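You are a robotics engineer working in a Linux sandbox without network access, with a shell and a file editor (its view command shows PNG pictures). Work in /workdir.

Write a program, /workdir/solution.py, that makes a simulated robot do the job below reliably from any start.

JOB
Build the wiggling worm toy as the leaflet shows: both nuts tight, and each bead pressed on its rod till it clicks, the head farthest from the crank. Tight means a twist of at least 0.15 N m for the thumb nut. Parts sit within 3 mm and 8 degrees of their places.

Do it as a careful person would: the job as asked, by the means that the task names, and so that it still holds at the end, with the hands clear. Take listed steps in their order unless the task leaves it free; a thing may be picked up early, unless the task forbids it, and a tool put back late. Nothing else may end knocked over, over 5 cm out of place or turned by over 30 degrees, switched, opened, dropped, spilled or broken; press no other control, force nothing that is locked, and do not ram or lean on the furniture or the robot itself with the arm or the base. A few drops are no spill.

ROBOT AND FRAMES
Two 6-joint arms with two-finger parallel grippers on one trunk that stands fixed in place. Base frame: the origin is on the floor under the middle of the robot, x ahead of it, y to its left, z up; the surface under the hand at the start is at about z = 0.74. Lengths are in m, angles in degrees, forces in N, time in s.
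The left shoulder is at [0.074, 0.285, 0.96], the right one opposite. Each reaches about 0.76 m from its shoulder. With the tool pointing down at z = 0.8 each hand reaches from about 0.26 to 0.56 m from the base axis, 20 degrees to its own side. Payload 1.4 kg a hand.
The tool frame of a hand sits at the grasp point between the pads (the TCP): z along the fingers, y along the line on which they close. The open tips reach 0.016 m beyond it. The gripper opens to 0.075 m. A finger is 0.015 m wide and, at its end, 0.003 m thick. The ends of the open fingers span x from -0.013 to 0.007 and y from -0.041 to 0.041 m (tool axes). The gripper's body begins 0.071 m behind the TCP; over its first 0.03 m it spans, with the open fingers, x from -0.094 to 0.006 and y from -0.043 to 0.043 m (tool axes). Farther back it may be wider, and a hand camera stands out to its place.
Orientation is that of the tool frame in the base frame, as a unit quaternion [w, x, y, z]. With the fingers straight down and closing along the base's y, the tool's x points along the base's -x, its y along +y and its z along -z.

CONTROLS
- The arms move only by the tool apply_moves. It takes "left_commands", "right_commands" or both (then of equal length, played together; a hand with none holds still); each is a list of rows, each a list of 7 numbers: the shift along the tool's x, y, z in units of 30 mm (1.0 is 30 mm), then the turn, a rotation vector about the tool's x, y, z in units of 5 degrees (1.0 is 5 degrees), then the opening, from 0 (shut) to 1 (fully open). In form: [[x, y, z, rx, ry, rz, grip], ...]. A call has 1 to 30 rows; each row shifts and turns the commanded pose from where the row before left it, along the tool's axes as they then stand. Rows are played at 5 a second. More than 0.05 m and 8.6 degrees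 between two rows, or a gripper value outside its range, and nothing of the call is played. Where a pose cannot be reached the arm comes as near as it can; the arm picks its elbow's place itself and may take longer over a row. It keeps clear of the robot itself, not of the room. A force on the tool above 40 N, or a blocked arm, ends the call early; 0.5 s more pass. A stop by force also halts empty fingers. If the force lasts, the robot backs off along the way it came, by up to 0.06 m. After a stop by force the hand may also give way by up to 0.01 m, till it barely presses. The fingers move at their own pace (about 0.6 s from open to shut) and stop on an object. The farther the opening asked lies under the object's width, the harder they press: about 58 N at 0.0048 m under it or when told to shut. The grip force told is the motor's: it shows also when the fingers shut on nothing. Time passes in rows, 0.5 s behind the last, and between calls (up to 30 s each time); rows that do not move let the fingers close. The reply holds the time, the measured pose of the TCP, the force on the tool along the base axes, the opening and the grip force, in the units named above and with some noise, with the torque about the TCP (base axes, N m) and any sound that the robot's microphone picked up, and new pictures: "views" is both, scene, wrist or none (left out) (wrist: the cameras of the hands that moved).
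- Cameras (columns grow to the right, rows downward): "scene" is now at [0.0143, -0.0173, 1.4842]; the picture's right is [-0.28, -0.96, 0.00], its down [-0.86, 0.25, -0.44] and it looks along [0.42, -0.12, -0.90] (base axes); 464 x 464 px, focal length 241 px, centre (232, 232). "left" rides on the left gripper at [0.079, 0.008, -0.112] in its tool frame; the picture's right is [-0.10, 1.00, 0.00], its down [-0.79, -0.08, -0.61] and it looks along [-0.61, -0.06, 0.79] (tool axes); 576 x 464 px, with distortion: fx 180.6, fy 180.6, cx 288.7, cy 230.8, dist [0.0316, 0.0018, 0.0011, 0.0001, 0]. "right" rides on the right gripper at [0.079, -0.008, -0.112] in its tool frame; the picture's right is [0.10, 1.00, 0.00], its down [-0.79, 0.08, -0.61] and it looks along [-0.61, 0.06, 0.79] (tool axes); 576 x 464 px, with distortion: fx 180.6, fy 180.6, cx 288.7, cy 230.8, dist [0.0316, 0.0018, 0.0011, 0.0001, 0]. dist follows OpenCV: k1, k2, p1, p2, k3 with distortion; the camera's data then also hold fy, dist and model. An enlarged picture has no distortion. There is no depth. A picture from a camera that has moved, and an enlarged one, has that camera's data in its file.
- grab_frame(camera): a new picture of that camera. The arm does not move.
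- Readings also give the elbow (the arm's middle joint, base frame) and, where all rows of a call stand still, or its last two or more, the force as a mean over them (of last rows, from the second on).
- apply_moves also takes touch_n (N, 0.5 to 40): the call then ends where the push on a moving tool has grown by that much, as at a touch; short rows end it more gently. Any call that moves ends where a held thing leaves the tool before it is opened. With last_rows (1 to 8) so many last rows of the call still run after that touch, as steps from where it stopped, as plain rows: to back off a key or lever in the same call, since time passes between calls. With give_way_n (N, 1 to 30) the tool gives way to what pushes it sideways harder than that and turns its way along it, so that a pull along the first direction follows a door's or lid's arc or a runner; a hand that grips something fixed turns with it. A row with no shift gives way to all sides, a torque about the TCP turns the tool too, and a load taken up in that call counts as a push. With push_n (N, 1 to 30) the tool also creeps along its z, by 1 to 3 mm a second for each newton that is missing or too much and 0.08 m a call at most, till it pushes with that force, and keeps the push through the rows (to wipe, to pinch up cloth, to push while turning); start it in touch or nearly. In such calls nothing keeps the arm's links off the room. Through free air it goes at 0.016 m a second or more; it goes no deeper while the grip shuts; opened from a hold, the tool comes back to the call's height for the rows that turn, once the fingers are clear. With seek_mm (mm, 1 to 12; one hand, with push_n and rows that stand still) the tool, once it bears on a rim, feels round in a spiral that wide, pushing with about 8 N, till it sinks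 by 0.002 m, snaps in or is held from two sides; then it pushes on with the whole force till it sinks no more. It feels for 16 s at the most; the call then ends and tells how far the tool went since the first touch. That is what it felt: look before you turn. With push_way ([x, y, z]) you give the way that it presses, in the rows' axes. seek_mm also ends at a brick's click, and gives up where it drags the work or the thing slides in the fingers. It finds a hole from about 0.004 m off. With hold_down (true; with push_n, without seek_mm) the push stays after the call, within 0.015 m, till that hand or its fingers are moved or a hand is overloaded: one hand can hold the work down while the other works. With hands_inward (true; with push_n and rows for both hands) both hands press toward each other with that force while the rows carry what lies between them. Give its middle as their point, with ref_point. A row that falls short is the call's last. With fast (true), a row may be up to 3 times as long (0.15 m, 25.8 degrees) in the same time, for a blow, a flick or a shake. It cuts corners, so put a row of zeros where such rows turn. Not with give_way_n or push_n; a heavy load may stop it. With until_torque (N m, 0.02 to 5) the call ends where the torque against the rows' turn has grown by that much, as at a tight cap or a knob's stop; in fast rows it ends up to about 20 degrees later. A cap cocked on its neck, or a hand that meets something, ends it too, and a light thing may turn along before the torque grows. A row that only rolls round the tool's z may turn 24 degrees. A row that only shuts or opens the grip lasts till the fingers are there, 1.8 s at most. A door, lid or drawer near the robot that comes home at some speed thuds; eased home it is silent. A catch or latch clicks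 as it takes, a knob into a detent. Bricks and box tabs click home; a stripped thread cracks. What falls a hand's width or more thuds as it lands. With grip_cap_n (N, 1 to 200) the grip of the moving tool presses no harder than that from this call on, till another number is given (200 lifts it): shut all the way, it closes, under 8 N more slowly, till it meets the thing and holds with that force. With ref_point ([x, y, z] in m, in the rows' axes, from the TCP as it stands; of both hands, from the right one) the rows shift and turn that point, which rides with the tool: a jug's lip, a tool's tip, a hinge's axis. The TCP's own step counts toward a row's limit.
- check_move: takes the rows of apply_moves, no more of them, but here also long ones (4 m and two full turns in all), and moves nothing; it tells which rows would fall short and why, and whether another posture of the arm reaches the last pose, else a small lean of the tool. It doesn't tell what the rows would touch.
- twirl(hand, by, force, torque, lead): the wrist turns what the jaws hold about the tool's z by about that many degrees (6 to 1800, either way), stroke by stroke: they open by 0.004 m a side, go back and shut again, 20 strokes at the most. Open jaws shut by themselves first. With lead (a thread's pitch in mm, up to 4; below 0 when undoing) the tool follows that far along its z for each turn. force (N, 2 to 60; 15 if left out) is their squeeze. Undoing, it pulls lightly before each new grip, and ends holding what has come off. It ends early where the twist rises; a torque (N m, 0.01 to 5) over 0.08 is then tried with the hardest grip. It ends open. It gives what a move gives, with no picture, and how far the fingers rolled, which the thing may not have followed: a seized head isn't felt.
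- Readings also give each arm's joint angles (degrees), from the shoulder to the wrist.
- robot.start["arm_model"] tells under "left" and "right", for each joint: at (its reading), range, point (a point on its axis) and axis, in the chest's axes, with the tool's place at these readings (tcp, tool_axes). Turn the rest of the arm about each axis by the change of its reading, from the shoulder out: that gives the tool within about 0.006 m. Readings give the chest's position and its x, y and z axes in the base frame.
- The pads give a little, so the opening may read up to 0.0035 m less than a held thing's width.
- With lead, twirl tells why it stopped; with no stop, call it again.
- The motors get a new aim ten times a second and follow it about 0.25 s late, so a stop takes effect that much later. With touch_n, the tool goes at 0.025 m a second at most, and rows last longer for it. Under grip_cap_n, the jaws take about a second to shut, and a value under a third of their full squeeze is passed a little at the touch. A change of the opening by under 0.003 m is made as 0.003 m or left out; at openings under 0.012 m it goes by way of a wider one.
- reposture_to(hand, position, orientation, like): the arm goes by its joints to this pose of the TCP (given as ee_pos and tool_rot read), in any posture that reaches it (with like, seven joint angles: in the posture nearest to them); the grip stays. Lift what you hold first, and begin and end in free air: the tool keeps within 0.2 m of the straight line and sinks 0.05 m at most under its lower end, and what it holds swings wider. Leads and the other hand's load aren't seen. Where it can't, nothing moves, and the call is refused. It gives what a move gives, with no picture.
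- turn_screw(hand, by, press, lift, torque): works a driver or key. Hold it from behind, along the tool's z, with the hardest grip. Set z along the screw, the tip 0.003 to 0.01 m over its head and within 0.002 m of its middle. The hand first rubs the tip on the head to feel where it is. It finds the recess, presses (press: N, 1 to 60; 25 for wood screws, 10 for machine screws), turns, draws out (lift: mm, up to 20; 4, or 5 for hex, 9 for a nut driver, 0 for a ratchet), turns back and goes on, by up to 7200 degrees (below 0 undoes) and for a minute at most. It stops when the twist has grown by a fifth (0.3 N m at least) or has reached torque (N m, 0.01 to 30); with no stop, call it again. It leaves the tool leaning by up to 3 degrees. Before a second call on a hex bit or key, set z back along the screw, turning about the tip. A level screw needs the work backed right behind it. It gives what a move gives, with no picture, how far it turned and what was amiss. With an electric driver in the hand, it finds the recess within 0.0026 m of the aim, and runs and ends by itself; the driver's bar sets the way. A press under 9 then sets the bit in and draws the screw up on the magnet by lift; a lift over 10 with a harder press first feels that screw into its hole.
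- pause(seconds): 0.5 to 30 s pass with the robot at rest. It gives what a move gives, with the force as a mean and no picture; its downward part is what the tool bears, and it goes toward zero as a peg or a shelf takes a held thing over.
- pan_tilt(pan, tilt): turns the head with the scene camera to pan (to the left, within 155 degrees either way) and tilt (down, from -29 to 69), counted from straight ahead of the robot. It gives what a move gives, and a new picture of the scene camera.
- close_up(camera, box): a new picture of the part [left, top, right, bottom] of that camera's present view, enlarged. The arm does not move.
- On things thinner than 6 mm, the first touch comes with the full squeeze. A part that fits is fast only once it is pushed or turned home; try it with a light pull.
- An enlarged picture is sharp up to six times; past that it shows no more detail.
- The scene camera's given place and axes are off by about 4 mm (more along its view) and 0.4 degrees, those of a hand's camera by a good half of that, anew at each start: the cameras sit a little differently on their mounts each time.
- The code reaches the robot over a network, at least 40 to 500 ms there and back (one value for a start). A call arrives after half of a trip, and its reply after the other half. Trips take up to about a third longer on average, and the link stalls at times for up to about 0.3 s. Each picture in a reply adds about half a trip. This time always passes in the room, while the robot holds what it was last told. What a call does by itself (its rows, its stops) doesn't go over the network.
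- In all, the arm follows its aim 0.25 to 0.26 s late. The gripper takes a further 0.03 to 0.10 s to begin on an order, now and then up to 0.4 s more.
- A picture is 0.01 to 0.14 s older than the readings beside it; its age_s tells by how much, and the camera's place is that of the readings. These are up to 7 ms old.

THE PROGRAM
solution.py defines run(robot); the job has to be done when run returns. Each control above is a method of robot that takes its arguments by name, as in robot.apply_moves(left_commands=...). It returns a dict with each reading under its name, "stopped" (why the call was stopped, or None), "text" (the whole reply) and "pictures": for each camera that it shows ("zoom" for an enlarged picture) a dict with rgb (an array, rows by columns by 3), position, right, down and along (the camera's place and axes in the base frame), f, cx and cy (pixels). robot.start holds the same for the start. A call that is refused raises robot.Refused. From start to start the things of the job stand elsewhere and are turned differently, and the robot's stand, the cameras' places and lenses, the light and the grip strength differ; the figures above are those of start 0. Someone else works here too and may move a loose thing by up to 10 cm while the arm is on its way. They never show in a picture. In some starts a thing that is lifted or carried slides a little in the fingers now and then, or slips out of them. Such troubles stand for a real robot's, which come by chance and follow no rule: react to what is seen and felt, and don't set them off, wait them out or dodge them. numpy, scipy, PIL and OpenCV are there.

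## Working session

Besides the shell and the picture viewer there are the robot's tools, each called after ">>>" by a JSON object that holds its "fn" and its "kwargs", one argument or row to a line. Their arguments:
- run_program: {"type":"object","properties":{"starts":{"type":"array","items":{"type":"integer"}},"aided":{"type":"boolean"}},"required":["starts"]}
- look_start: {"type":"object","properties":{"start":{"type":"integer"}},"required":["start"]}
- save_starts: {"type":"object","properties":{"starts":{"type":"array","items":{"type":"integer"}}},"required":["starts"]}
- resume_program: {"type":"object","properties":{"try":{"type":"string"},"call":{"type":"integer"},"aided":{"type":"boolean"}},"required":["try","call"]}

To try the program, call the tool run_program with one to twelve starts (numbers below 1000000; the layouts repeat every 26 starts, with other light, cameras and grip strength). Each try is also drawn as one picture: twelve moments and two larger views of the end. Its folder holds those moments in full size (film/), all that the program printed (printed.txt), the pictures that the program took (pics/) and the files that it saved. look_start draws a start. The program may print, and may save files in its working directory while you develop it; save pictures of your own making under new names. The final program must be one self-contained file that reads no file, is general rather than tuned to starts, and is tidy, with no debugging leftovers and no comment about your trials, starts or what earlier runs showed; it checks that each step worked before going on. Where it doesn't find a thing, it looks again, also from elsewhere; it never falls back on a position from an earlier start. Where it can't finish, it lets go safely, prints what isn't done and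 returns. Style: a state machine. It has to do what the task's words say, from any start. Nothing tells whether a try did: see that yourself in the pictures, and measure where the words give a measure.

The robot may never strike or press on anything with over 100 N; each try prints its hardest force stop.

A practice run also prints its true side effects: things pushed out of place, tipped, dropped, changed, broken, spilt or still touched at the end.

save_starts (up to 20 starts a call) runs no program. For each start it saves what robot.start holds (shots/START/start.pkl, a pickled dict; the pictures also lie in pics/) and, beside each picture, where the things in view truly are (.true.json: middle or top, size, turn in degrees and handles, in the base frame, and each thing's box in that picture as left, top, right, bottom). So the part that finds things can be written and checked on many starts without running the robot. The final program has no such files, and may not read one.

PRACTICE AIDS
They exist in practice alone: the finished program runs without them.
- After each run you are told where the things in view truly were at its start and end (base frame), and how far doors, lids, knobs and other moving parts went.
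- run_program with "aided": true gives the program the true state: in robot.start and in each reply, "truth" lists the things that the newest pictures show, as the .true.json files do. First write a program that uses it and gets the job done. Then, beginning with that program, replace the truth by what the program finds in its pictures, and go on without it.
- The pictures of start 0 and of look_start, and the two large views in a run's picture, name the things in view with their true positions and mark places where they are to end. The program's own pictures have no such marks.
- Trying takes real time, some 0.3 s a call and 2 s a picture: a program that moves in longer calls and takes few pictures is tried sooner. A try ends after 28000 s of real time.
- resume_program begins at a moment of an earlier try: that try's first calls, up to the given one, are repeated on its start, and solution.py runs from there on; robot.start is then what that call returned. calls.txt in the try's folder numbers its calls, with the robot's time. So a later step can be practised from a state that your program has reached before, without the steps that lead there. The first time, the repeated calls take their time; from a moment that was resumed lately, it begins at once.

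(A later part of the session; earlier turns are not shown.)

View /workdir/v/a.png

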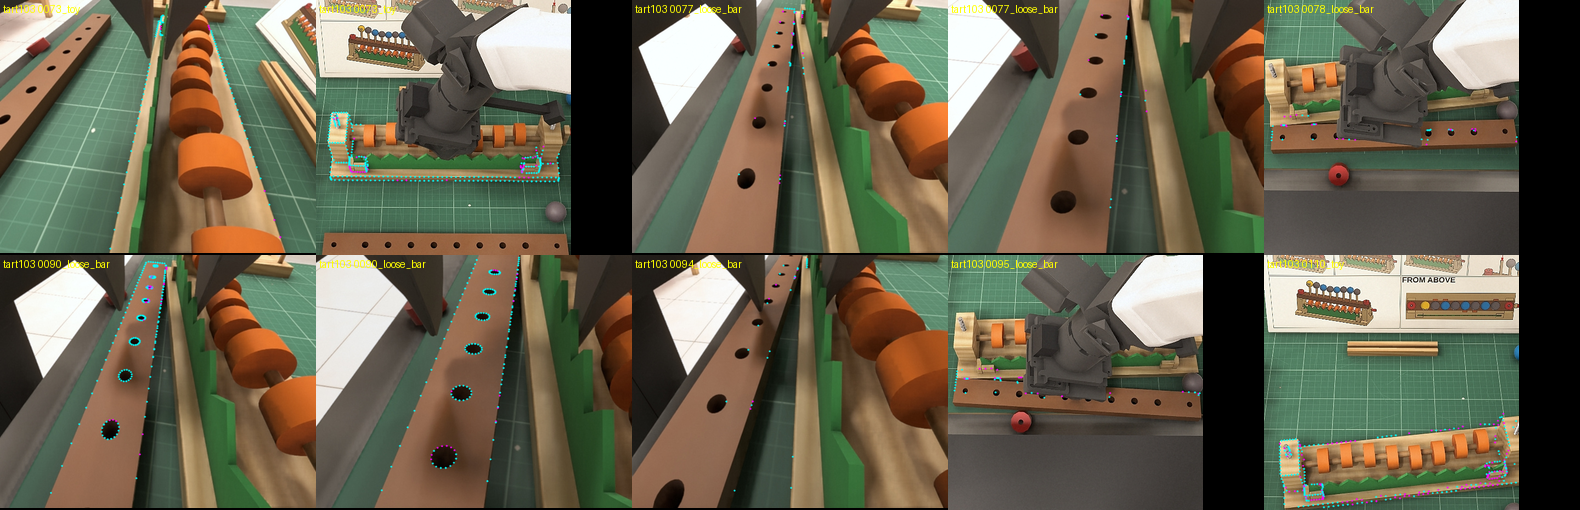

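```bash
cd /workdir; wc -l src/*.py; ls runs | tail -15
```

```text
   387 src/arm.py
    66 src/bead.py
   116 src/dev.py
   361 src/find.py
   155 src/fit.py
     7 src/head.py
   641 src/job.py
   164 src/kin.py
   179 src/kit.py
   201 src/plan.py
   190 src/view.py
  2467 total
027_start70
027_start73
027_start77
028_start103
028_start78
028_start79
028_start80
028_start82
028_start84
028_start86
028_start87
028_start92
028_start94
028_start95
028_start96
```

```bash
cd /workdir; sed -n 1,420p src/job.py
```

```text
# ---------------------------------------------------------------- the job
NAMES = {"card": "grass card", "bar": "guide bar", "nut": "thumb nut {}", "rod": "push rod {}",
         "grey": "grey bead on rod {}", "blue": "blue bead on rod {}", "head": "head on rod {}"}
# The points of a part that have to meet their holes, slots or pins.
KEYS = {"card": [mm(0, 118, 0), mm(0, -118, 0)], "bar": [vec(0, y, -BAR_HALF[2]) for y in STUD_Y],
        "nut": [-NUT_HALF * EZ], "rod": [-ROD_HALF * EZ], **{kind: [-BEAD_FLAT * EZ] for kind in BEADS}}
ZOOM = {"card": 0.12, "bar": 0.12, "nut": 0.06, "rod": 0.12, **{kind: 0.06 for kind in BEADS}}
PROUD = {"card": 0.0, "bar": 0.0, "nut": 0.006, "rod": 0.0, **{kind: 0.001 for kind in BEADS}}  # before it is fastened
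NOOKS = np.array([mm(x, y, 0) for x in (-140, 75) for y in (-440, -260, -80, 100, 290)] + [mm(200, -330, 0)])
MOST_TRIES, MOST_TROUBLES = 24, 30

State = enum.Enum("State", "SURVEY CALIBRATE CHOOSE SEARCH EXAMINE APPROACH TAKE INSERT SET_DOWN RELEASE "
                           "SCREW TIGHTEN PRESS INSPECT ALIGN FACE RECOVER GIVE_UP DONE")


class Fitting:
    """The way of a held part down into its place."""

    def __init__(self, arm, bench, place, goal):
        self.arm, self.bench, self.kind, self.place = arm, bench, arm.held.kind, place
        home, self.entry = bench.home(self.kind, place)
        self.spin = Pose(home.R.T @ goal.R)
        self.keys = self.spin.inv() @ np.array(KEYS[self.kind])

    def goal(self):
        return self.bench.home(self.kind, self.place)[0] @ self.spin

    def above(self, height, shift=0 * EZ, yaw=0.0):
        """Pose of the hand that holds the part so high above its first touch."""
        return self.goal().turned(turn(EZ, yaw)).shifted((self.entry + height) * EZ + shift) @ self.arm.in_hand.inv()

    def misses(self):
        return self.arm.load @ self.keys - self.goal() @ self.keys

    def is_in(self, within):
        log("   miss", *self.misses() * 1e3, "entry", self.entry * 1e3)  # DEV
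        return self.misses()[:, 2].max() < PROUD[self.kind] + within

    def feel_in(self, offset):
        """Sets the part down lightly, rubs it toward its hole till it sinks, and follows it down."""
        arm, points = self.arm, self.arm.in_hand @ self.keys
        lead, yaw = offset + 0.0005 * unit((arm.chain.base - arm.tool.p) * (1, 1, 0)), 0.0
        arm.settle(self.above(0.003, lead), 0.002, points, 1)
        arm.look()
        arm.settle(self.above(0.003, lead), 0.0009, points, 3)
        log("   hover", *self.misses() * 1e3)  # DEV
        arm.move(self.above(-0.004, lead), 0.015, free=False)
        rubs = 2 if self.kind in BEADS else 6
        while not self.is_in(0.0012) and rubs > 0:
            misses = self.misses()
            depth = max(self.entry - misses[:, 2].max() - 0.001, 0)
            height = max(-0.004 - 4 * depth, PROUD[self.kind] - self.entry - 0.003)
            if depth > 0.001:
                lead, yaw, rubs = 0 * EZ, 0.0, rubs - 0.5
                arm.move(self.above(height), 0.025, free=False)
                continue
            lead = np.clip(lead - 0.8 * (misses.mean(0) - offset), -0.004, 0.004) * (1, 1, 0)
            if len(misses) > 1:
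                yaw = np.clip(yaw - 0.8 * heading(arm.load @ self.goal().inv()), -1.5, 1.5)
            ways = [lead + 0.002 * R[:, 0] for R in ROUND[::4]] + [lead]
            arm.follow([arm.angles(self.above(height, way, yaw)) for way in ways], free=False)
            rubs -= 1
            if rubs % 2:
                arm.look()
        return self.is_in(0.005)


class Job:
    """The state machine. Each state has a method of its name, which gives the next state."""

    def __init__(self, robot):
        self.arms = [Arm(robot, side) for side in ("left", "right")]
        self.head, self.bench = Head(robot, self.arms), None
        self.todo, self.tries, self.flaws = list(STEPS), collections.Counter(), []
        self.arm, self.part, self.plan, self.stroke = self.arms[0], None, None, None
        self.troubles = (Slipped, Hindered, robot.Refused, np.linalg.LinAlgError)

    def run(self, state=State.SURVEY):
        while state is not State.DONE:
            state = dev_hook(self, state)  # DEV
            try:
                state = getattr(self, state.name.lower())()
            except self.troubles as trouble:
                print(f"{state.name.lower()}: {trouble}")
                log("TROUBLE", repr(trouble))  # DEV
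                state = State.DONE if state is State.GIVE_UP else State.RECOVER

    # ---- helpers
    def room(self, *without, margin=0.0):
        return self.bench.room(self.arm.held, *without, margin=margin) if self.bench else Room()

    def try_again(self, what, most):
        self.tries[what] += 1
        return self.tries[what] <= most

    def step_done(self):
        self.todo.pop(0)
        return State.CHOOSE

    def park(self, *arms):
        for arm in arms:
            if arm.tool.gap(arm.rest)[0] > 0.03:
                arm.travel(self.room(), arm.rest)

    def use(self, arm):
        self.park(*(other for other in self.arms if other is not arm))
        self.arm = arm

    def view_from(self, point, tools, costs):
        """Brings an open hand to the best of some poses to see a point from. Tells whether it can get to one."""
        costs = costs + 8 * self.bench.hidden_share(point, tools @ self.arm.mount.p)
        for _ in range(3):
            arm, tool = best_pose(self.arms, self.room(margin=0.007), tools, costs, 0.056, 0.02)
            if arm is None:
                break
            self.use(arm)
            arm.opening = 0.056
            if arm.route(self.room(), tool) is not None:
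                arm.travel(self.room(), tool)
                return True
            costs = np.where(np.linalg.norm(tools.R - tool.R, axis=(1, 2)) < 0.6, np.inf, costs)
        return False

    def view_place(self, kind, place):
        point = self.bench.home(kind, place)[0].p * (1, 1, 0) + (MAT_Z + 0.14) * EZ
        return self.view_from(point, *all_round(point + mm(-30, 0, 40), 25))

    def toy_view(self):
        view = self.head.zoom(self.bench.toy @ mm(0, 0, 70), 0.35)
        self.head.follow_mat(view)
        return view

    def watch_toy(self):
        """Views from the working hand and from the head, by which the hand and the toy are followed."""
        views = [self.toy_view(), self.arm.look()][::-1]
        if self.arm.held:
            self.arm.held.pose = self.arm.load
        if not self.bench.track_toy(views):
            raise Hindered("the toy isn't seen where it was")
        return views

    def measure_load(self, views):
        """Measures how the held part sits in the fingers."""
        arm, part = self.arm, self.arm.held
        long = part.kind in ("card", "bar")
        views = views + [arm.zoom(arm.tool @ PAD if long else arm.load.p, ZOOM[part.kind])]
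        part.pose = arm.load
        in_pads = dict(axes=arm.tool.R, pivot=arm.tool @ PAD if long else None)
        fit = self.bench.fit(views, part.kind, arm.load, FINE, mm(1, 0.7, 1), (1, 3, 1 if long else 4), **in_pads)
        guesses = [arm.load]
        if fit.share < 0.7:
            guesses += self.bench.seek(views, part.kind, arm.load, mm(12, 1, 12), (0, 15, 0), **in_pads)
        slid = max((self.bench.fit(views, part.kind, guess, reaches, mm(6, 1, 6), (1, 8, 2), **in_pads)
                    for guess, reaches in zip(guesses, (WIDE, FINE, FINE))), key=lambda f: f.share)
        log("   in hand", fit.x[:3] * 1e3, np.degrees(fit.x[3:6]) if len(fit.x) > 4 else "", fit.x[-1], fit.share, fit.count, slid.share)  # DEV
        fit = slid if slid.share > max(fit.share + 0.06, 0.5) else fit
        dbg("hand_" + part.kind, views, fit, pose=fit.pose, tool=arm.tool, toy=self.bench.toy)  # DEV
        if fit.share > 0.35:
            part.pose, arm.in_hand = fit.pose, arm.tool.inv() @ fit.pose

    def let_go(self):
        """Opens the fingers a little and lifts them off the part."""
        arm = self.arm
        if arm.held:
            arm.held.pose, arm.held = arm.load, None
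        arm.grip(min(arm.width + 0.008, JAWS))
        arm.move(backed(arm.tool, LIFT), 0.05)

    def still_lies(self, views):
        """Whether the chosen part lies where it was seen. If it is gone, it is looked for round about."""
        bench, part, before = self.bench, self.part, self.part.pose
        if not bench.confirm(views, part):
            views = [views[0], self.head.zoom(before.p, 0.34)]
            if not bench.confirm(views[1:], part):
                if not any(bench.shows(view, part) for view in views):
                    raise Hindered("the part is hidden")
                bench.parts.remove(part)
                bench.update(views[:1], [part.kind], before.p, 0.13)
                bench.empty_spots += [before.p] * (part.kind in ROUND_KINDS)
                return False
        return before.gap(part.pose)[0] < 0.008 and angle(before.R[:, 2], part.pose.R[:, 2]) < 8

    def sits(self, part):
        """Looks at a fitted part, and tells whether it is at its place."""
        bench, views = self.bench, self.watch_toy()
        if part.kind not in ("card", "bar"):
            views.append(self.arm.zoom(part.pose.p + 0.02 * (part.kind == "rod") * EZ, ZOOM[part.kind]))
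        return bench.confirm(views, part) and bench.is_home(part, PROUD[part.kind])

    def arrived(self, kind, place):
        """Looks whether a part has got to its place, and notes it there if so."""
        bench = self.bench
        part = Part(kind, bench.home(kind, place)[0].shifted(PROUD[kind] * EZ), place)
        if not self.sits(part):
            return False
        if kind == "bar":
            part.pose = bench.home(kind, place)[0]
        bench.parts.append(part)
        self.part = part
        return True

    # ---- finding the work
    def survey(self):
        """Finds the toy's frame, the mat's grid and the parts from the head."""
        head = self.head
        self.park(*self.arms)
        for pan, tilt in ((0, 57), (-15, 62), (15, 62), (0, 45), (-35, 50), (35, 50)):
            head.turn(pan, tilt)
            along = head.pose.R[:, 2]
            whole = head.zoom(head.pose.p + along * (MAT_Z - head.pose.p[2]) / along[2], 0.9)
            toy = rough_toy(whole)
            if toy is None:
                continue
            views = [head.zoom(toy @ vec(x, y, 0), 0.36) for x in (-0.11, 0.1) for y in (-0.3, -0.06, 0.18)]
            mat = head.locate(views, find_mat(views, toy.p))
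            toy = mat and rough_toy(head.place(whole))
            fit = toy and Bench(toy).fit(views, "frame", toy, np.r_[mm(10, 8), ROUGH], mm(10, 10, 0), (0, 0, 3))
            if fit and fit.share > 0.3:
                break
        else:
            raise Hindered("the toy's frame is nowhere to be seen")
        self.bench = Bench(fit.pose)
        for arm in self.arms:
            arm.mat = mat
        self.bench.update(views, NAMES)
        for part in self.bench.parts:
            part.maybe_tipped &= bool(self.bench.floor_under(part.pose.p, 0.003) < MAT_Z)
        log("site", fit.pose.p * 1e3, heading(fit.pose), fit.share, self.bench.missing())  # DEV
        dbg("survey", views, toy=fit.pose, pts=[p.pose.p for p in self.bench.parts])  # DEV
        return State.CALIBRATE

    def calibrate(self):
        """Lets each hand see the mat from a few poses, to learn how its readings are off."""
        for arm in self.arms:
            sign = arm.chain.sign
            for y, z, yaw, pitch in ((-170, 200, 0, 15), (-100, 150, 60, 25), (-30, 140, 20, 35),
                                     (-60, 190, 40, 10), (-120, 170, 25, 25)):
                if not arm.is_calibrated:
                    self.use(arm)
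                    arm.travel(self.room(), self.bench.site @ Pose(tool_axes(sign * yaw, pitch), mm(-75, sign * y, z)))
                    arm.look()
                    if arm.fingers_seen < 0.6:
                        arm.find_fingers()
            if not arm.is_calibrated:
                raise Hindered(f"the {arm.side} hand doesn't see the mat or its fingers")
        return State.SEARCH if self.bench.missing() else State.CHOOSE

    def choose(self):
        """Picks the next step, the part for it and the grip."""
        if not self.todo:
            return State.INSPECT
        arms, bench, (kind, place) = self.arms, self.bench, self.todo[0]
        if not self.try_again((kind, place), MOST_TRIES):
            return State.GIVE_UP
        if self.part and self.part not in bench.parts and self.part.kind in bench.missing():
            return State.SEARCH
        self.part, loose = bench.fitted(kind, place), bench.loose(kind)
        if self.part:
            return State.SCREW if kind == "nut" else State.PRESS if kind in BEADS else self.step_done()
        plans = {part: best_plan(arms, bench, part, place) for part in loose if bench.is_ready(part)}
        if kind in ROUND_KINDS and not any(plans.values()):
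            plans = {part: best_rest(arms, bench, part, place) for part in loose if not part.maybe_tipped}
        if any(plans.values()):
            self.part, self.plan = min((pair for pair in plans.items() if pair[1]), key=lambda pair: pair[1].cost)
            return State.APPROACH
        self.part = next((part for part in loose if part.maybe_tipped), None)
        return State.EXAMINE if self.part else State.SEARCH

    def search(self):
        """Looks for missing parts: at the next step's place, from the head, then with the hands, first where
        one was last seen. If none is missing but none can be taken, it looks for the loose ones anew."""
        bench, (kind, place) = self.bench, self.todo[0]
        if not self.try_again(("search", kind, place), 6):
            return State.GIVE_UP
        near, self.part = self.part.pose.p if self.part else bench.site @ NOOKS[1], None
        if not bench.missing():
            bench.parts = [part for part in bench.parts if part.place is not None or part.kind not in ROUND_KINDS + (kind,)]
        elif kind in bench.missing() and self.tries["insert", kind, place] and not bench.fitted(kind, place):
            if self.view_place(kind, place) and self.arrived(kind, place):
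                return State.CHOOSE
        self.park(*self.arms)
        views = [self.head.zoom(bench.site @ vec(x, y, 0), 0.34) for x in (-0.11, 0.12) for y in (-0.42, -0.2, 0.02, 0.24)]
        bench.update(views, bench.missing())
        dbg("search", views, toy=bench.toy, pts=[p.pose.p for p in bench.parts])  # DEV
        spots = list(bench.site @ NOOKS)
        while spots and bench.missing():
            near = spots.pop(int(np.argmin([norm(spot - near) for spot in spots])))
            if self.view_from(near, *all_round(near + 0.16 * EZ, 10)):
                view = self.arm.look()
                bench.update([view], bench.missing())
                dbg("sweep", view, toy=bench.toy, pts=[p.pose.p for p in bench.parts])  # DEV
        if bench.missing():
            bench.empty_spots.clear()
        log("   missing", bench.missing())  # DEV
        return State.CHOOSE

    def examine(self):
        """Looks at a bead from several sides till its hole shows, or its low middle tells that it stands on its flat."""
        bench, bead = self.bench, self.part
        tools, costs = all_round(bead.pose.p + 0.01 * EZ, 36, mm(-22, 0, 44))
        eyes = tools @ self.arm.mount.p - bead.pose.p
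        eyes /= np.linalg.norm(eyes, axis=1, keepdims=True)
        expected = [-bead.pose.R[:, 2]] * 200 if bead.pose.R[2, 2] < 0.7 else []
        unseen, pose, close, height = np.vstack([spread_ways(300)[40:]] + expected), None, [], BEAD_FLAT
        for _ in range(4):
            news = np.sum(eyes @ unseen.T > 0.35, 1)
            if not self.view_from(bead.pose.p, tools, np.where(news > 5, 0.3 * costs - 5 * news / (news.max() + 1), np.inf)):
                break
            views = [self.arm.look(), self.arm.zoom(bead.pose.p, ZOOM[bead.kind])]
            fit = bench.fit(views[1:], bead.kind, bead.pose, WIDE, 0.004)
            if fit.share < 0.42 and not self.still_lies(views):
                return State.CHOOSE
            dbg("examine", views[1], fit, pose=fit.pose, toy=bench.toy)  # DEV
            pose, unseen = pose_by_hole(views[1], fit.pose.p), unseen[~shown(views[1], bead.pose.p, unseen, 0.35)]
            if views[0].located:
                close.append(views[1])
            if len(close) > 1:
                middle = bench.fit(close, bead.kind, bead.pose, WIDE, 0.004).pose.p
                height = middle[2] - bench.floor_under(middle)
            if pose or height < BEAD_FLAT:
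                break
        if pose is None:
            pose = Pose(swing(-EZ, unseen.sum(0)) if height > BEAD_FLAT + 0.0003 else None)
        bead.pose, bead.maybe_tipped = Pose(pose.R, bead.pose.p), False
        log("   tilt", angle(bead.pose.R[:, 2], EZ), "unseen", len(unseen), "height", height * 1e3, truth_near(bead.pose.p))  # DEV
        return State.CHOOSE

    # ---- fitting a part
    def gape(self):
        """The opening that just clears the chosen part. The card may stand aslant between the fingers."""
        aslant = abs(self.plan.tool.R[:, 1] @ self.part.pose.R[:, 2]) if self.part.kind == "card" else 0
        return self.plan.width + 2 * CARD_HEIGHT * aslant

    def approach(self):
        """Brings the open hand over the part and checks that it still lies there, with nothing new beside it."""
        plan, part, bench = self.plan, self.part, self.bench
        self.use(plan.arm)
        log("   plan", plan.arm.side, plan.cost, "at", bench.toy.inv() @ part.pose.p * 1e3, plan.arm.angles(plan.tool).round(), "pitch", np.degrees(np.arcsin(-plan.tool.R[2, :2])), "" if plan.is_home else (bench.site.inv() @ plan.goal.p * 1e3, round(angle(plan.goal.R[:, 2], EZ))))  # DEV
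        self.arm.opening = min(self.gape() + 0.026, JAWS)
        self.arm.travel(self.room(), backed(plan.tool, LIFT))
        views, before, known = [self.arm.look(), self.arm.zoom(plan.tool @ PAD, ZOOM[part.kind])], part.pose, len(bench.parts)
        if not self.still_lies(views):
            return State.CHOOSE
        tipped = part.kind in BEADS and pose_by_hole(views[1], part.pose.p)
        bench.update(views[:1], ROUND_KINDS, plan.tool.p, 0.07)
        if len(bench.parts) > known or (tipped and angle(tipped.R[:, 2], before.R[:, 2]) > 8):
            part.pose = tipped or part.pose
            return State.CHOOSE
        moved = Pose(None, part.pose.p - before.p) if part.kind == "card" else part.pose @ before.inv()
        self.plan = plan._replace(tool=moved @ plan.tool)
        return State.TAKE

    def take(self):
        """Grips the part and lifts it."""
        arm, plan, part = self.arm, self.plan, self.part
        arm.opening = self.gape() + 0.012
        arm.settle(backed(plan.tool, 0.02), 0.002, tries=2)
        arm.move(backed(plan.tool, 0.004), 0.04)
        view = arm.look()
        if part.kind in ("card", "bar") and not self.still_lies([view]):
            arm.move(backed(plan.tool, LIFT))
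            return State.CHOOSE
        if not arm.settle(plan.tool, 0.001, tries=3):
            arm.move(backed(plan.tool, LIFT))
            raise Hindered("something is in the fingers' way")
        arm.grip(0, 15 if part.kind == "card" else 200)
        log("   gripped", arm.width * 1e3, (arm.tool.p - plan.tool.p) * 1e3, arm.reply[arm.side + "_gripper_force"])  # DEV
        if abs(arm.width + 0.0007 - plan.width) > 0.001 + 0.1 * plan.width:
            raise Hindered("the fingers missed the part")
        in_hand = arm.tool.inv() @ plan.tool @ plan.in_hand
        arm.held, arm.in_hand = part, Pose(plan.in_hand.R, in_hand.p * (1, 0, 1))
        arm.move(backed(plan.tool, LIFT), 0.04)
        if part.kind == "card":
            arm.grip(0)
        self.measure_load([arm.look()])
        return State.INSERT if plan.is_home else State.SET_DOWN

    def insert(self):
        """Carries the part to its place and feels it in."""
        arm, bench, (kind, place) = self.arm, self.bench, self.todo[0]
        self.tries["insert", kind, place] += 1
        as_held = Grips(stacked([arm.tool]), stacked([arm.in_hand]), self.plan.width, vec(0))
        plan = best_way_home(arm, self.room(), bench, self.part, place, as_held) or self.plan
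        fitting = Fitting(arm, bench, place, plan.goal)
        rod = bench.fitted("rod", place) if kind in BEADS else None
        afar = [self.head.zoom(rod.pose.p, 0.2)] if rod else []
        arm.travel(self.room(), fitting.above(STAND_OFF[kind]))
        arm.sounds = ""
        for offset in 0.001 * np.array([0 * EX, 0 * EX, -EX, 0 * EX, EX, EY, -EY]):
            views = self.watch_toy()
            self.measure_load(views)
            if rod:
                bench.confirm((afar or views[1:]) + [views[0], arm.zoom(rod.pose @ (0.03 * EZ), 0.09)], rod)
            afar = []
            if fitting.feel_in(offset):
                self.measure_load(self.watch_toy())
                if fitting.is_in(0.003) and np.abs(fitting.misses()[:, :2]).max() < (0.008 if rod else 0.005):
                    return State.RELEASE
            arm.move(fitting.above(STAND_OFF[kind], fitting.misses().mean(0) * (1, 1, 0)), 0.04)
        raise Hindered("the part doesn't go in")

    def release(self):
        """Lets go of the part and sees whether it sits at its place."""
        self.let_go()
        self.bench.parts.remove(self.part)
        if not self.arrived(*self.todo[0]):
            raise Hindered("the part isn't seen at its place")
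        return self.step_done() if self.part.kind in BEADS and self.arm.heard_snap else State.CHOOSE

    def set_down(self):
        """Lays the part where the plan has it."""
        arm, there = self.arm, self.plan.goal
        arm.travel(self.room(), backed(there @ arm.in_hand.inv(), LIFT))
        self.measure_load([arm.look()])
        tool = there @ arm.in_hand.inv()
        for _ in range(5):
            arm.settle(backed(tool, 0.004 if self.part.kind in ROUND_KINDS else 0.026), 0.0015, tries=2)
            arm.look()
```

```bash
cd /workdir; sed -n 420,641p src/job.py
```

```text
            arm.look()
            arm.move(tool.shifted(-0.002 * EZ), 0.015, free=False)
            log("   down", (arm.load.p - there.p) * 1e3)  # DEV
            if arm.load.p[2] < there.p[2] + 0.005:
                self.let_go()
                self.part.maybe_tipped, self.part.bad_grips = self.part.kind in BEADS, self.part.bad_grips[-2:]
                self.part.pose.p[2], self.tries["set down"] = there.p[2], 0
                return State.CHOOSE
        raise Hindered("the part can't be set down")

    # ---- fastening it
    def reach_round(self, part, point, width, span):
        """Brings open fingers round a fitted part, at the upper end of a stroke that turns it."""
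        self.stroke = best_stroke(self.arms, self.room(part), point, width, span)
        if self.stroke is None:
            raise Hindered("no hand can turn the part")
        log("   stroke", self.stroke.arm.side, self.stroke[1:])  # DEV
        self.use(self.stroke.arm)
        self.arm.opening = width
        self.arm.travel(self.room(), backed(self.stroke.pose(point, self.stroke.high), LIFT))

    def slack(self):
        """How far the nut stands above the bar."""
        return self.part.pose.p[2] - self.bench.home("nut", self.part.place)[0].p[2]

    def nut_grip(self):
        return self.bench.home("nut", self.part.place)[0].p + (self.slack() + 0.003) * EZ

    def screw(self):
        """Runs a nut down its stud with a light grip."""
        nut, width = self.part, THICKNESS["nut"] + 0.011
        self.reach_round(nut, self.nut_grip(), width, 120)
        arm, stroke = self.arm, self.stroke
        self.sits(nut)
        arm.move(stroke.pose(self.nut_grip(), stroke.high), 0.04)
        fresh = abs(self.slack() - PROUD["nut"]) < 0.001
        left = 360 * PROUD["nut"] / LEAD - 45 if fresh else 360 * (self.slack() - 0.0007) / LEAD
        for k in range(80):
            end = max(stroke.low, stroke.high - left)
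            if stroke.high - end < 20:
                return State.TIGHTEN
            arm.grip(0, 6)
            free = stroke.sweep(self.nut_grip(), stroke.high, end, free=False, until_torque=0.15)
            arm.grip(width)
            nut.pose = nut.pose.shifted((end - stroke.high) / 360 * LEAD * EZ)
            if k % 3 == 0 or left < 400 or not free:
                self.sits(nut)
            left = np.clip(left - (stroke.high - end), *(360 * (self.slack() + vec(-0.001, 0.0007)) / LEAD))
            log("   stroke left", left, "slack", self.slack() * 1e3, free)  # DEV
            stroke.sweep(self.nut_grip(), end, stroke.high)
            left = left if free or self.slack() > 0.001 else 0
        raise Hindered("the nut doesn't run down")

    def tighten(self):
        """Turns the nut on with a hard grip, bearing down on it, till the twist is well over what is asked."""
        arm, bench, stroke, twists = self.arm, self.bench, self.stroke, [0.0, 0.0]
        for _ in range(10):
            arm.look()
            arm.settle(stroke.pose(self.nut_grip(), stroke.high))
            arm.grip(0)
            self.watch_toy()
            yaw, first = stroke.high, heading(bench.toy)
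            while yaw > stroke.low:
                yaw -= 7 if len(twists) > 4 and max(twists[-3:]) < 0.12 else 3
                arm.push([stroke.pose(self.nut_grip(), yaw)], 4.0, wait=5)
                twists.append((arm.moment + np.cross(arm.tool.p - self.nut_grip(), arm.force))[2])
                most = np.mean(sorted(twists)[-2:])
                dragged = not bench.track_toy([self.toy_view()]) or wrap(first - heading(bench.toy)) > 1.0
                log("   twist", yaw, twists[-1], "dragged", wrap(first - heading(bench.toy)), "width", arm.width * 1e3, "hand", heading(arm.tool), arm.force, arm.reply[arm.side + "_gripper_force"], "true", truth_now(arm, self.nut_grip()))  # DEV
                if most > 0.3 or dragged:
                    self.let_go()
                    if self.sits(self.part) and most > 0.24 and self.slack() < 0.0015:
                        return self.step_done()
                    raise Hindered("the nut isn't tight yet")
            arm.grip(THICKNESS["nut"] + 0.011)
            self.sits(self.part)
            stroke.sweep(self.nut_grip(), yaw, stroke.high)
        raise Hindered("the nut doesn't get tight")

    def bear_on(self, bead, forces, enough):
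        """Bears down on a bead with one force after the other till a test says that it is enough.
        Tells whether the bead is at its place afterwards."""
        arm, tool = best_pose(self.arms, self.room(bead), *presses(bead.pose.p), STRADDLE, 0.02)
        if arm is None:
            raise Hindered("no hand can press the bead")
        self.use(arm)
        log("   press", arm.side, arm.angles(tool).round(), "pitch", np.degrees(np.arcsin(-tool.R[2, :2])))  # DEV
        arm.opening, arm.sounds, before = STRADDLE, "", bead.pose.p
        arm.travel(self.room(), tool.shifted(0.015 * EZ))
        self.sits(bead)
        tool = tool.shifted(bead.pose.p - before)
        arm.settle(tool.shifted(0.003 * EZ), 0.001, [CRADLE], 3)
        arm.move(tool.shifted(-0.001 * EZ), 0.015, free=False)
        lead = 0 * EZ
        for force in forces:
            arm.push([tool.shifted((arm.tool.p - tool.p) * EZ + lead)] * 2, force, CRADLE, 1)
            off = arm.tool @ CRADLE - tool @ CRADLE
            lead = np.clip(lead - 0.5 * off, -0.003, 0.003) * (1, 1, 0)
            if enough() or norm(off[:2]) > 0.009 or off[2] < -0.018:
                break
        log("   pressed", force, tool.R.T @ off * 1e3, arm.force, arm.width * 1e3, arm.sounds)  # DEV
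        arm.push([tool.shifted((arm.tool.p - tool.p) * EZ)] * 4, 0, CRADLE, 1)
        arm.move(tool.shifted(0.02 * EZ), 0.04)
        self.bench.track_cams(self.watch_toy())
        return self.sits(bead)

    def press(self):
        """Presses a bead on its rod, harder and harder, till it clicks."""
        if not self.bear_on(self.part, (4, *range(8, 35, 2)), lambda: self.arm.heard_snap) and not self.arm.heard_snap:
            self.bench.parts.remove(self.part)
            raise Hindered("the bead isn't on its rod")
        if not self.arm.heard_snap:
            if self.try_again(("press", self.part.place), 2):
                raise Hindered("the bead doesn't click")
            self.flaws.append(f"no click was heard from the bead on rod {self.part.place + 1}")
        return self.step_done()

    # ---- ending
    def inspect(self):
        """With the hands clear, sees whether all parts sit, the camshaft stands as it did and the head looks ahead."""
        bench = self.bench
        self.park(*self.arms)
        views = [self.head.zoom(bench.toy @ mm(0, y, 90), 0.24) for y in (-70, 70)]
        bench.track_toy(views)
        bench.track_cams(views)
        doubtful = [step for step in STEPS if not (bench.confirm(views, bench.fitted(*step)) and bench.is_home(bench.fitted(*step)))]
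        face = pose_by_eyes(views[1], bench.fitted("head", 0).pose.p)
        self.gaze = heading(bench.toy.inv() @ face) if face else 180
        log("   inspect", doubtful, "phase", bench.phase, "face", self.gaze, "sway", vec(*(norm((bench.toy.inv() @ p.pose.p)[:2] - (0, ROD_Y[p.place])) * 1e3 for p in bench.parts if p.kind in BEADS and p.place is not None)), "toy", (bench.site.inv() @ bench.toy).p * 1e3, heading(bench.site.inv() @ bench.toy))  # DEV
        dbg("inspect", views, toy=bench.toy, pts=[p.pose.p for p in bench.parts])  # DEV
        if abs(bench.phase) > 12 and self.try_again("align", 8):
            return State.ALIGN
        if abs(self.gaze) > 4.5 and self.try_again("face", 3):
            return State.FACE
        if abs(self.gaze) > 8:
            self.flaws.append("the head isn't seen to look ahead")
        for kind, place in doubtful:
            if not (self.view_place(kind, place) and self.sits(bench.fitted(kind, place))):
                self.flaws.append(f"the {NAMES[kind].format(place + 1)} isn't seen at its place")
        self.park(*self.arms)
        print("Not sure to be done: " + "; ".join(self.flaws) if self.flaws else "The toy is built.")
        return State.DONE

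    def align(self):
        """Turns the camshaft back, where pressing has turned it, by bearing on a bead whose cam stands aside."""
        bench, side = self.bench, np.sign(self.bench.phase)
        sixths = max(int((abs(bench.phase) - 12) // 60), 0)

        def enough():
            bench.track_cams([self.arm.look(), self.toy_view()])
            return wrap(side * bench.phase - 60 * sixths) < 7

        self.bear_on(next(part for part in bench.parts if part.kind in BEADS and part.place == 3 + side * (1 - sixths)),
                     (4, *range(8, 30)), enough)
        return State.INSPECT

    def face(self):
        """Turns the head with its rod, stroke by stroke, till the eyes look ahead."""
        bench, head, width = self.bench, self.bench.fitted("head", 0), 2 * BEAD_R + 0.008
        self.reach_round(head, head.pose.p, width, 60)
        arm, stroke, span = self.arm, self.stroke, self.stroke.high - self.stroke.low
        for _ in range(24):
            views = self.watch_toy() + [arm.zoom(head.pose.p, ZOOM["head"])]
            bench.confirm(views, head)
            face = pose_by_eyes(views[2], head.pose.p)
            self.gaze = heading(bench.toy.inv() @ face) if face else self.gaze
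            log("   face", bool(face), self.gaze)  # DEV
            if abs(self.gaze) < 2.5:
                break
            start, end = (stroke.low + stroke.high + np.clip(self.gaze, -span, span) * vec(1, -1)) / 2
            self.gaze += end - start
            arm.move(backed(stroke.pose(head.pose.p, start), LIFT))
            arm.settle(stroke.pose(head.pose.p, start), 0.0012, tries=3)
            arm.grip(0, 15)
            stroke.sweep(head.pose.p, start, end, free=False)
            arm.grip(width)
            arm.move(backed(stroke.pose(head.pose.p, end), LIFT))
        return State.INSPECT

    def recover(self):
        """After a slip or a hindrance: frees the hand and takes up the work again."""
        arm = self.arm
        if not self.bench or not all(hand.is_calibrated for hand in self.arms):
            return State.SURVEY if self.try_again("survey", 2) else State.GIVE_UP
        if self.plan and self.part:
            self.part.bad_grips.append(self.plan.tool.R)
        if arm.has_lost_load:
            log("   slipped at", self.bench.toy.inv() @ arm.load.p * 1e3)  # DEV
            arm.held.pose = arm.load
            self.bench.parts.remove(arm.held)
            arm.held = None
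            dbg("slipped", [arm.look(), self.toy_view()], toy=self.bench.toy, pose=self.part.pose)  # DEV
        if arm.held:
            spot = arm.held.kind in ROUND_KINDS and nearest_rest(arm, self.bench, self.plan.goal.R)
            self.plan = self.plan._replace(goal=spot or self.plan.tool @ self.plan.in_hand)
            return State.SET_DOWN if self.try_again("set down", 4) else State.GIVE_UP
        if not self.try_again("troubles", MOST_TROUBLES):
            return State.GIVE_UP
        if arm.opening == 0:
            self.let_go()
        self.park(*self.arms)
        self.bench.track_toy([self.toy_view()])
        return State.CHOOSE

    def give_up(self):
        """Tells what isn't done, lowers a held part on to what is under it and draws the hands back."""
        print("Not done:", ", ".join(NAMES[kind].format(place + 1) for kind, place in self.todo) or "the last check")
        arm = self.arm
        if arm.held and not arm.has_lost_load:
            way = stacked(arm.tool.shifted(-drop * EZ) for drop in np.arange(0, 0.4, 0.002))
            gaps = arm.clearance(self.room(), way, arm.width, moved_balls(arm.in_hand, arm.held.balls()))
            arm.move(way[np.argmax(gaps < 0.001)], 0.04, free=False)
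            self.let_go()
        arm.held = None
        self.park(*self.arms)
        return State.DONE


def run(robot):
    if dev_run(robot):  # DEV
        return  # DEV
    Job(robot).run()
```

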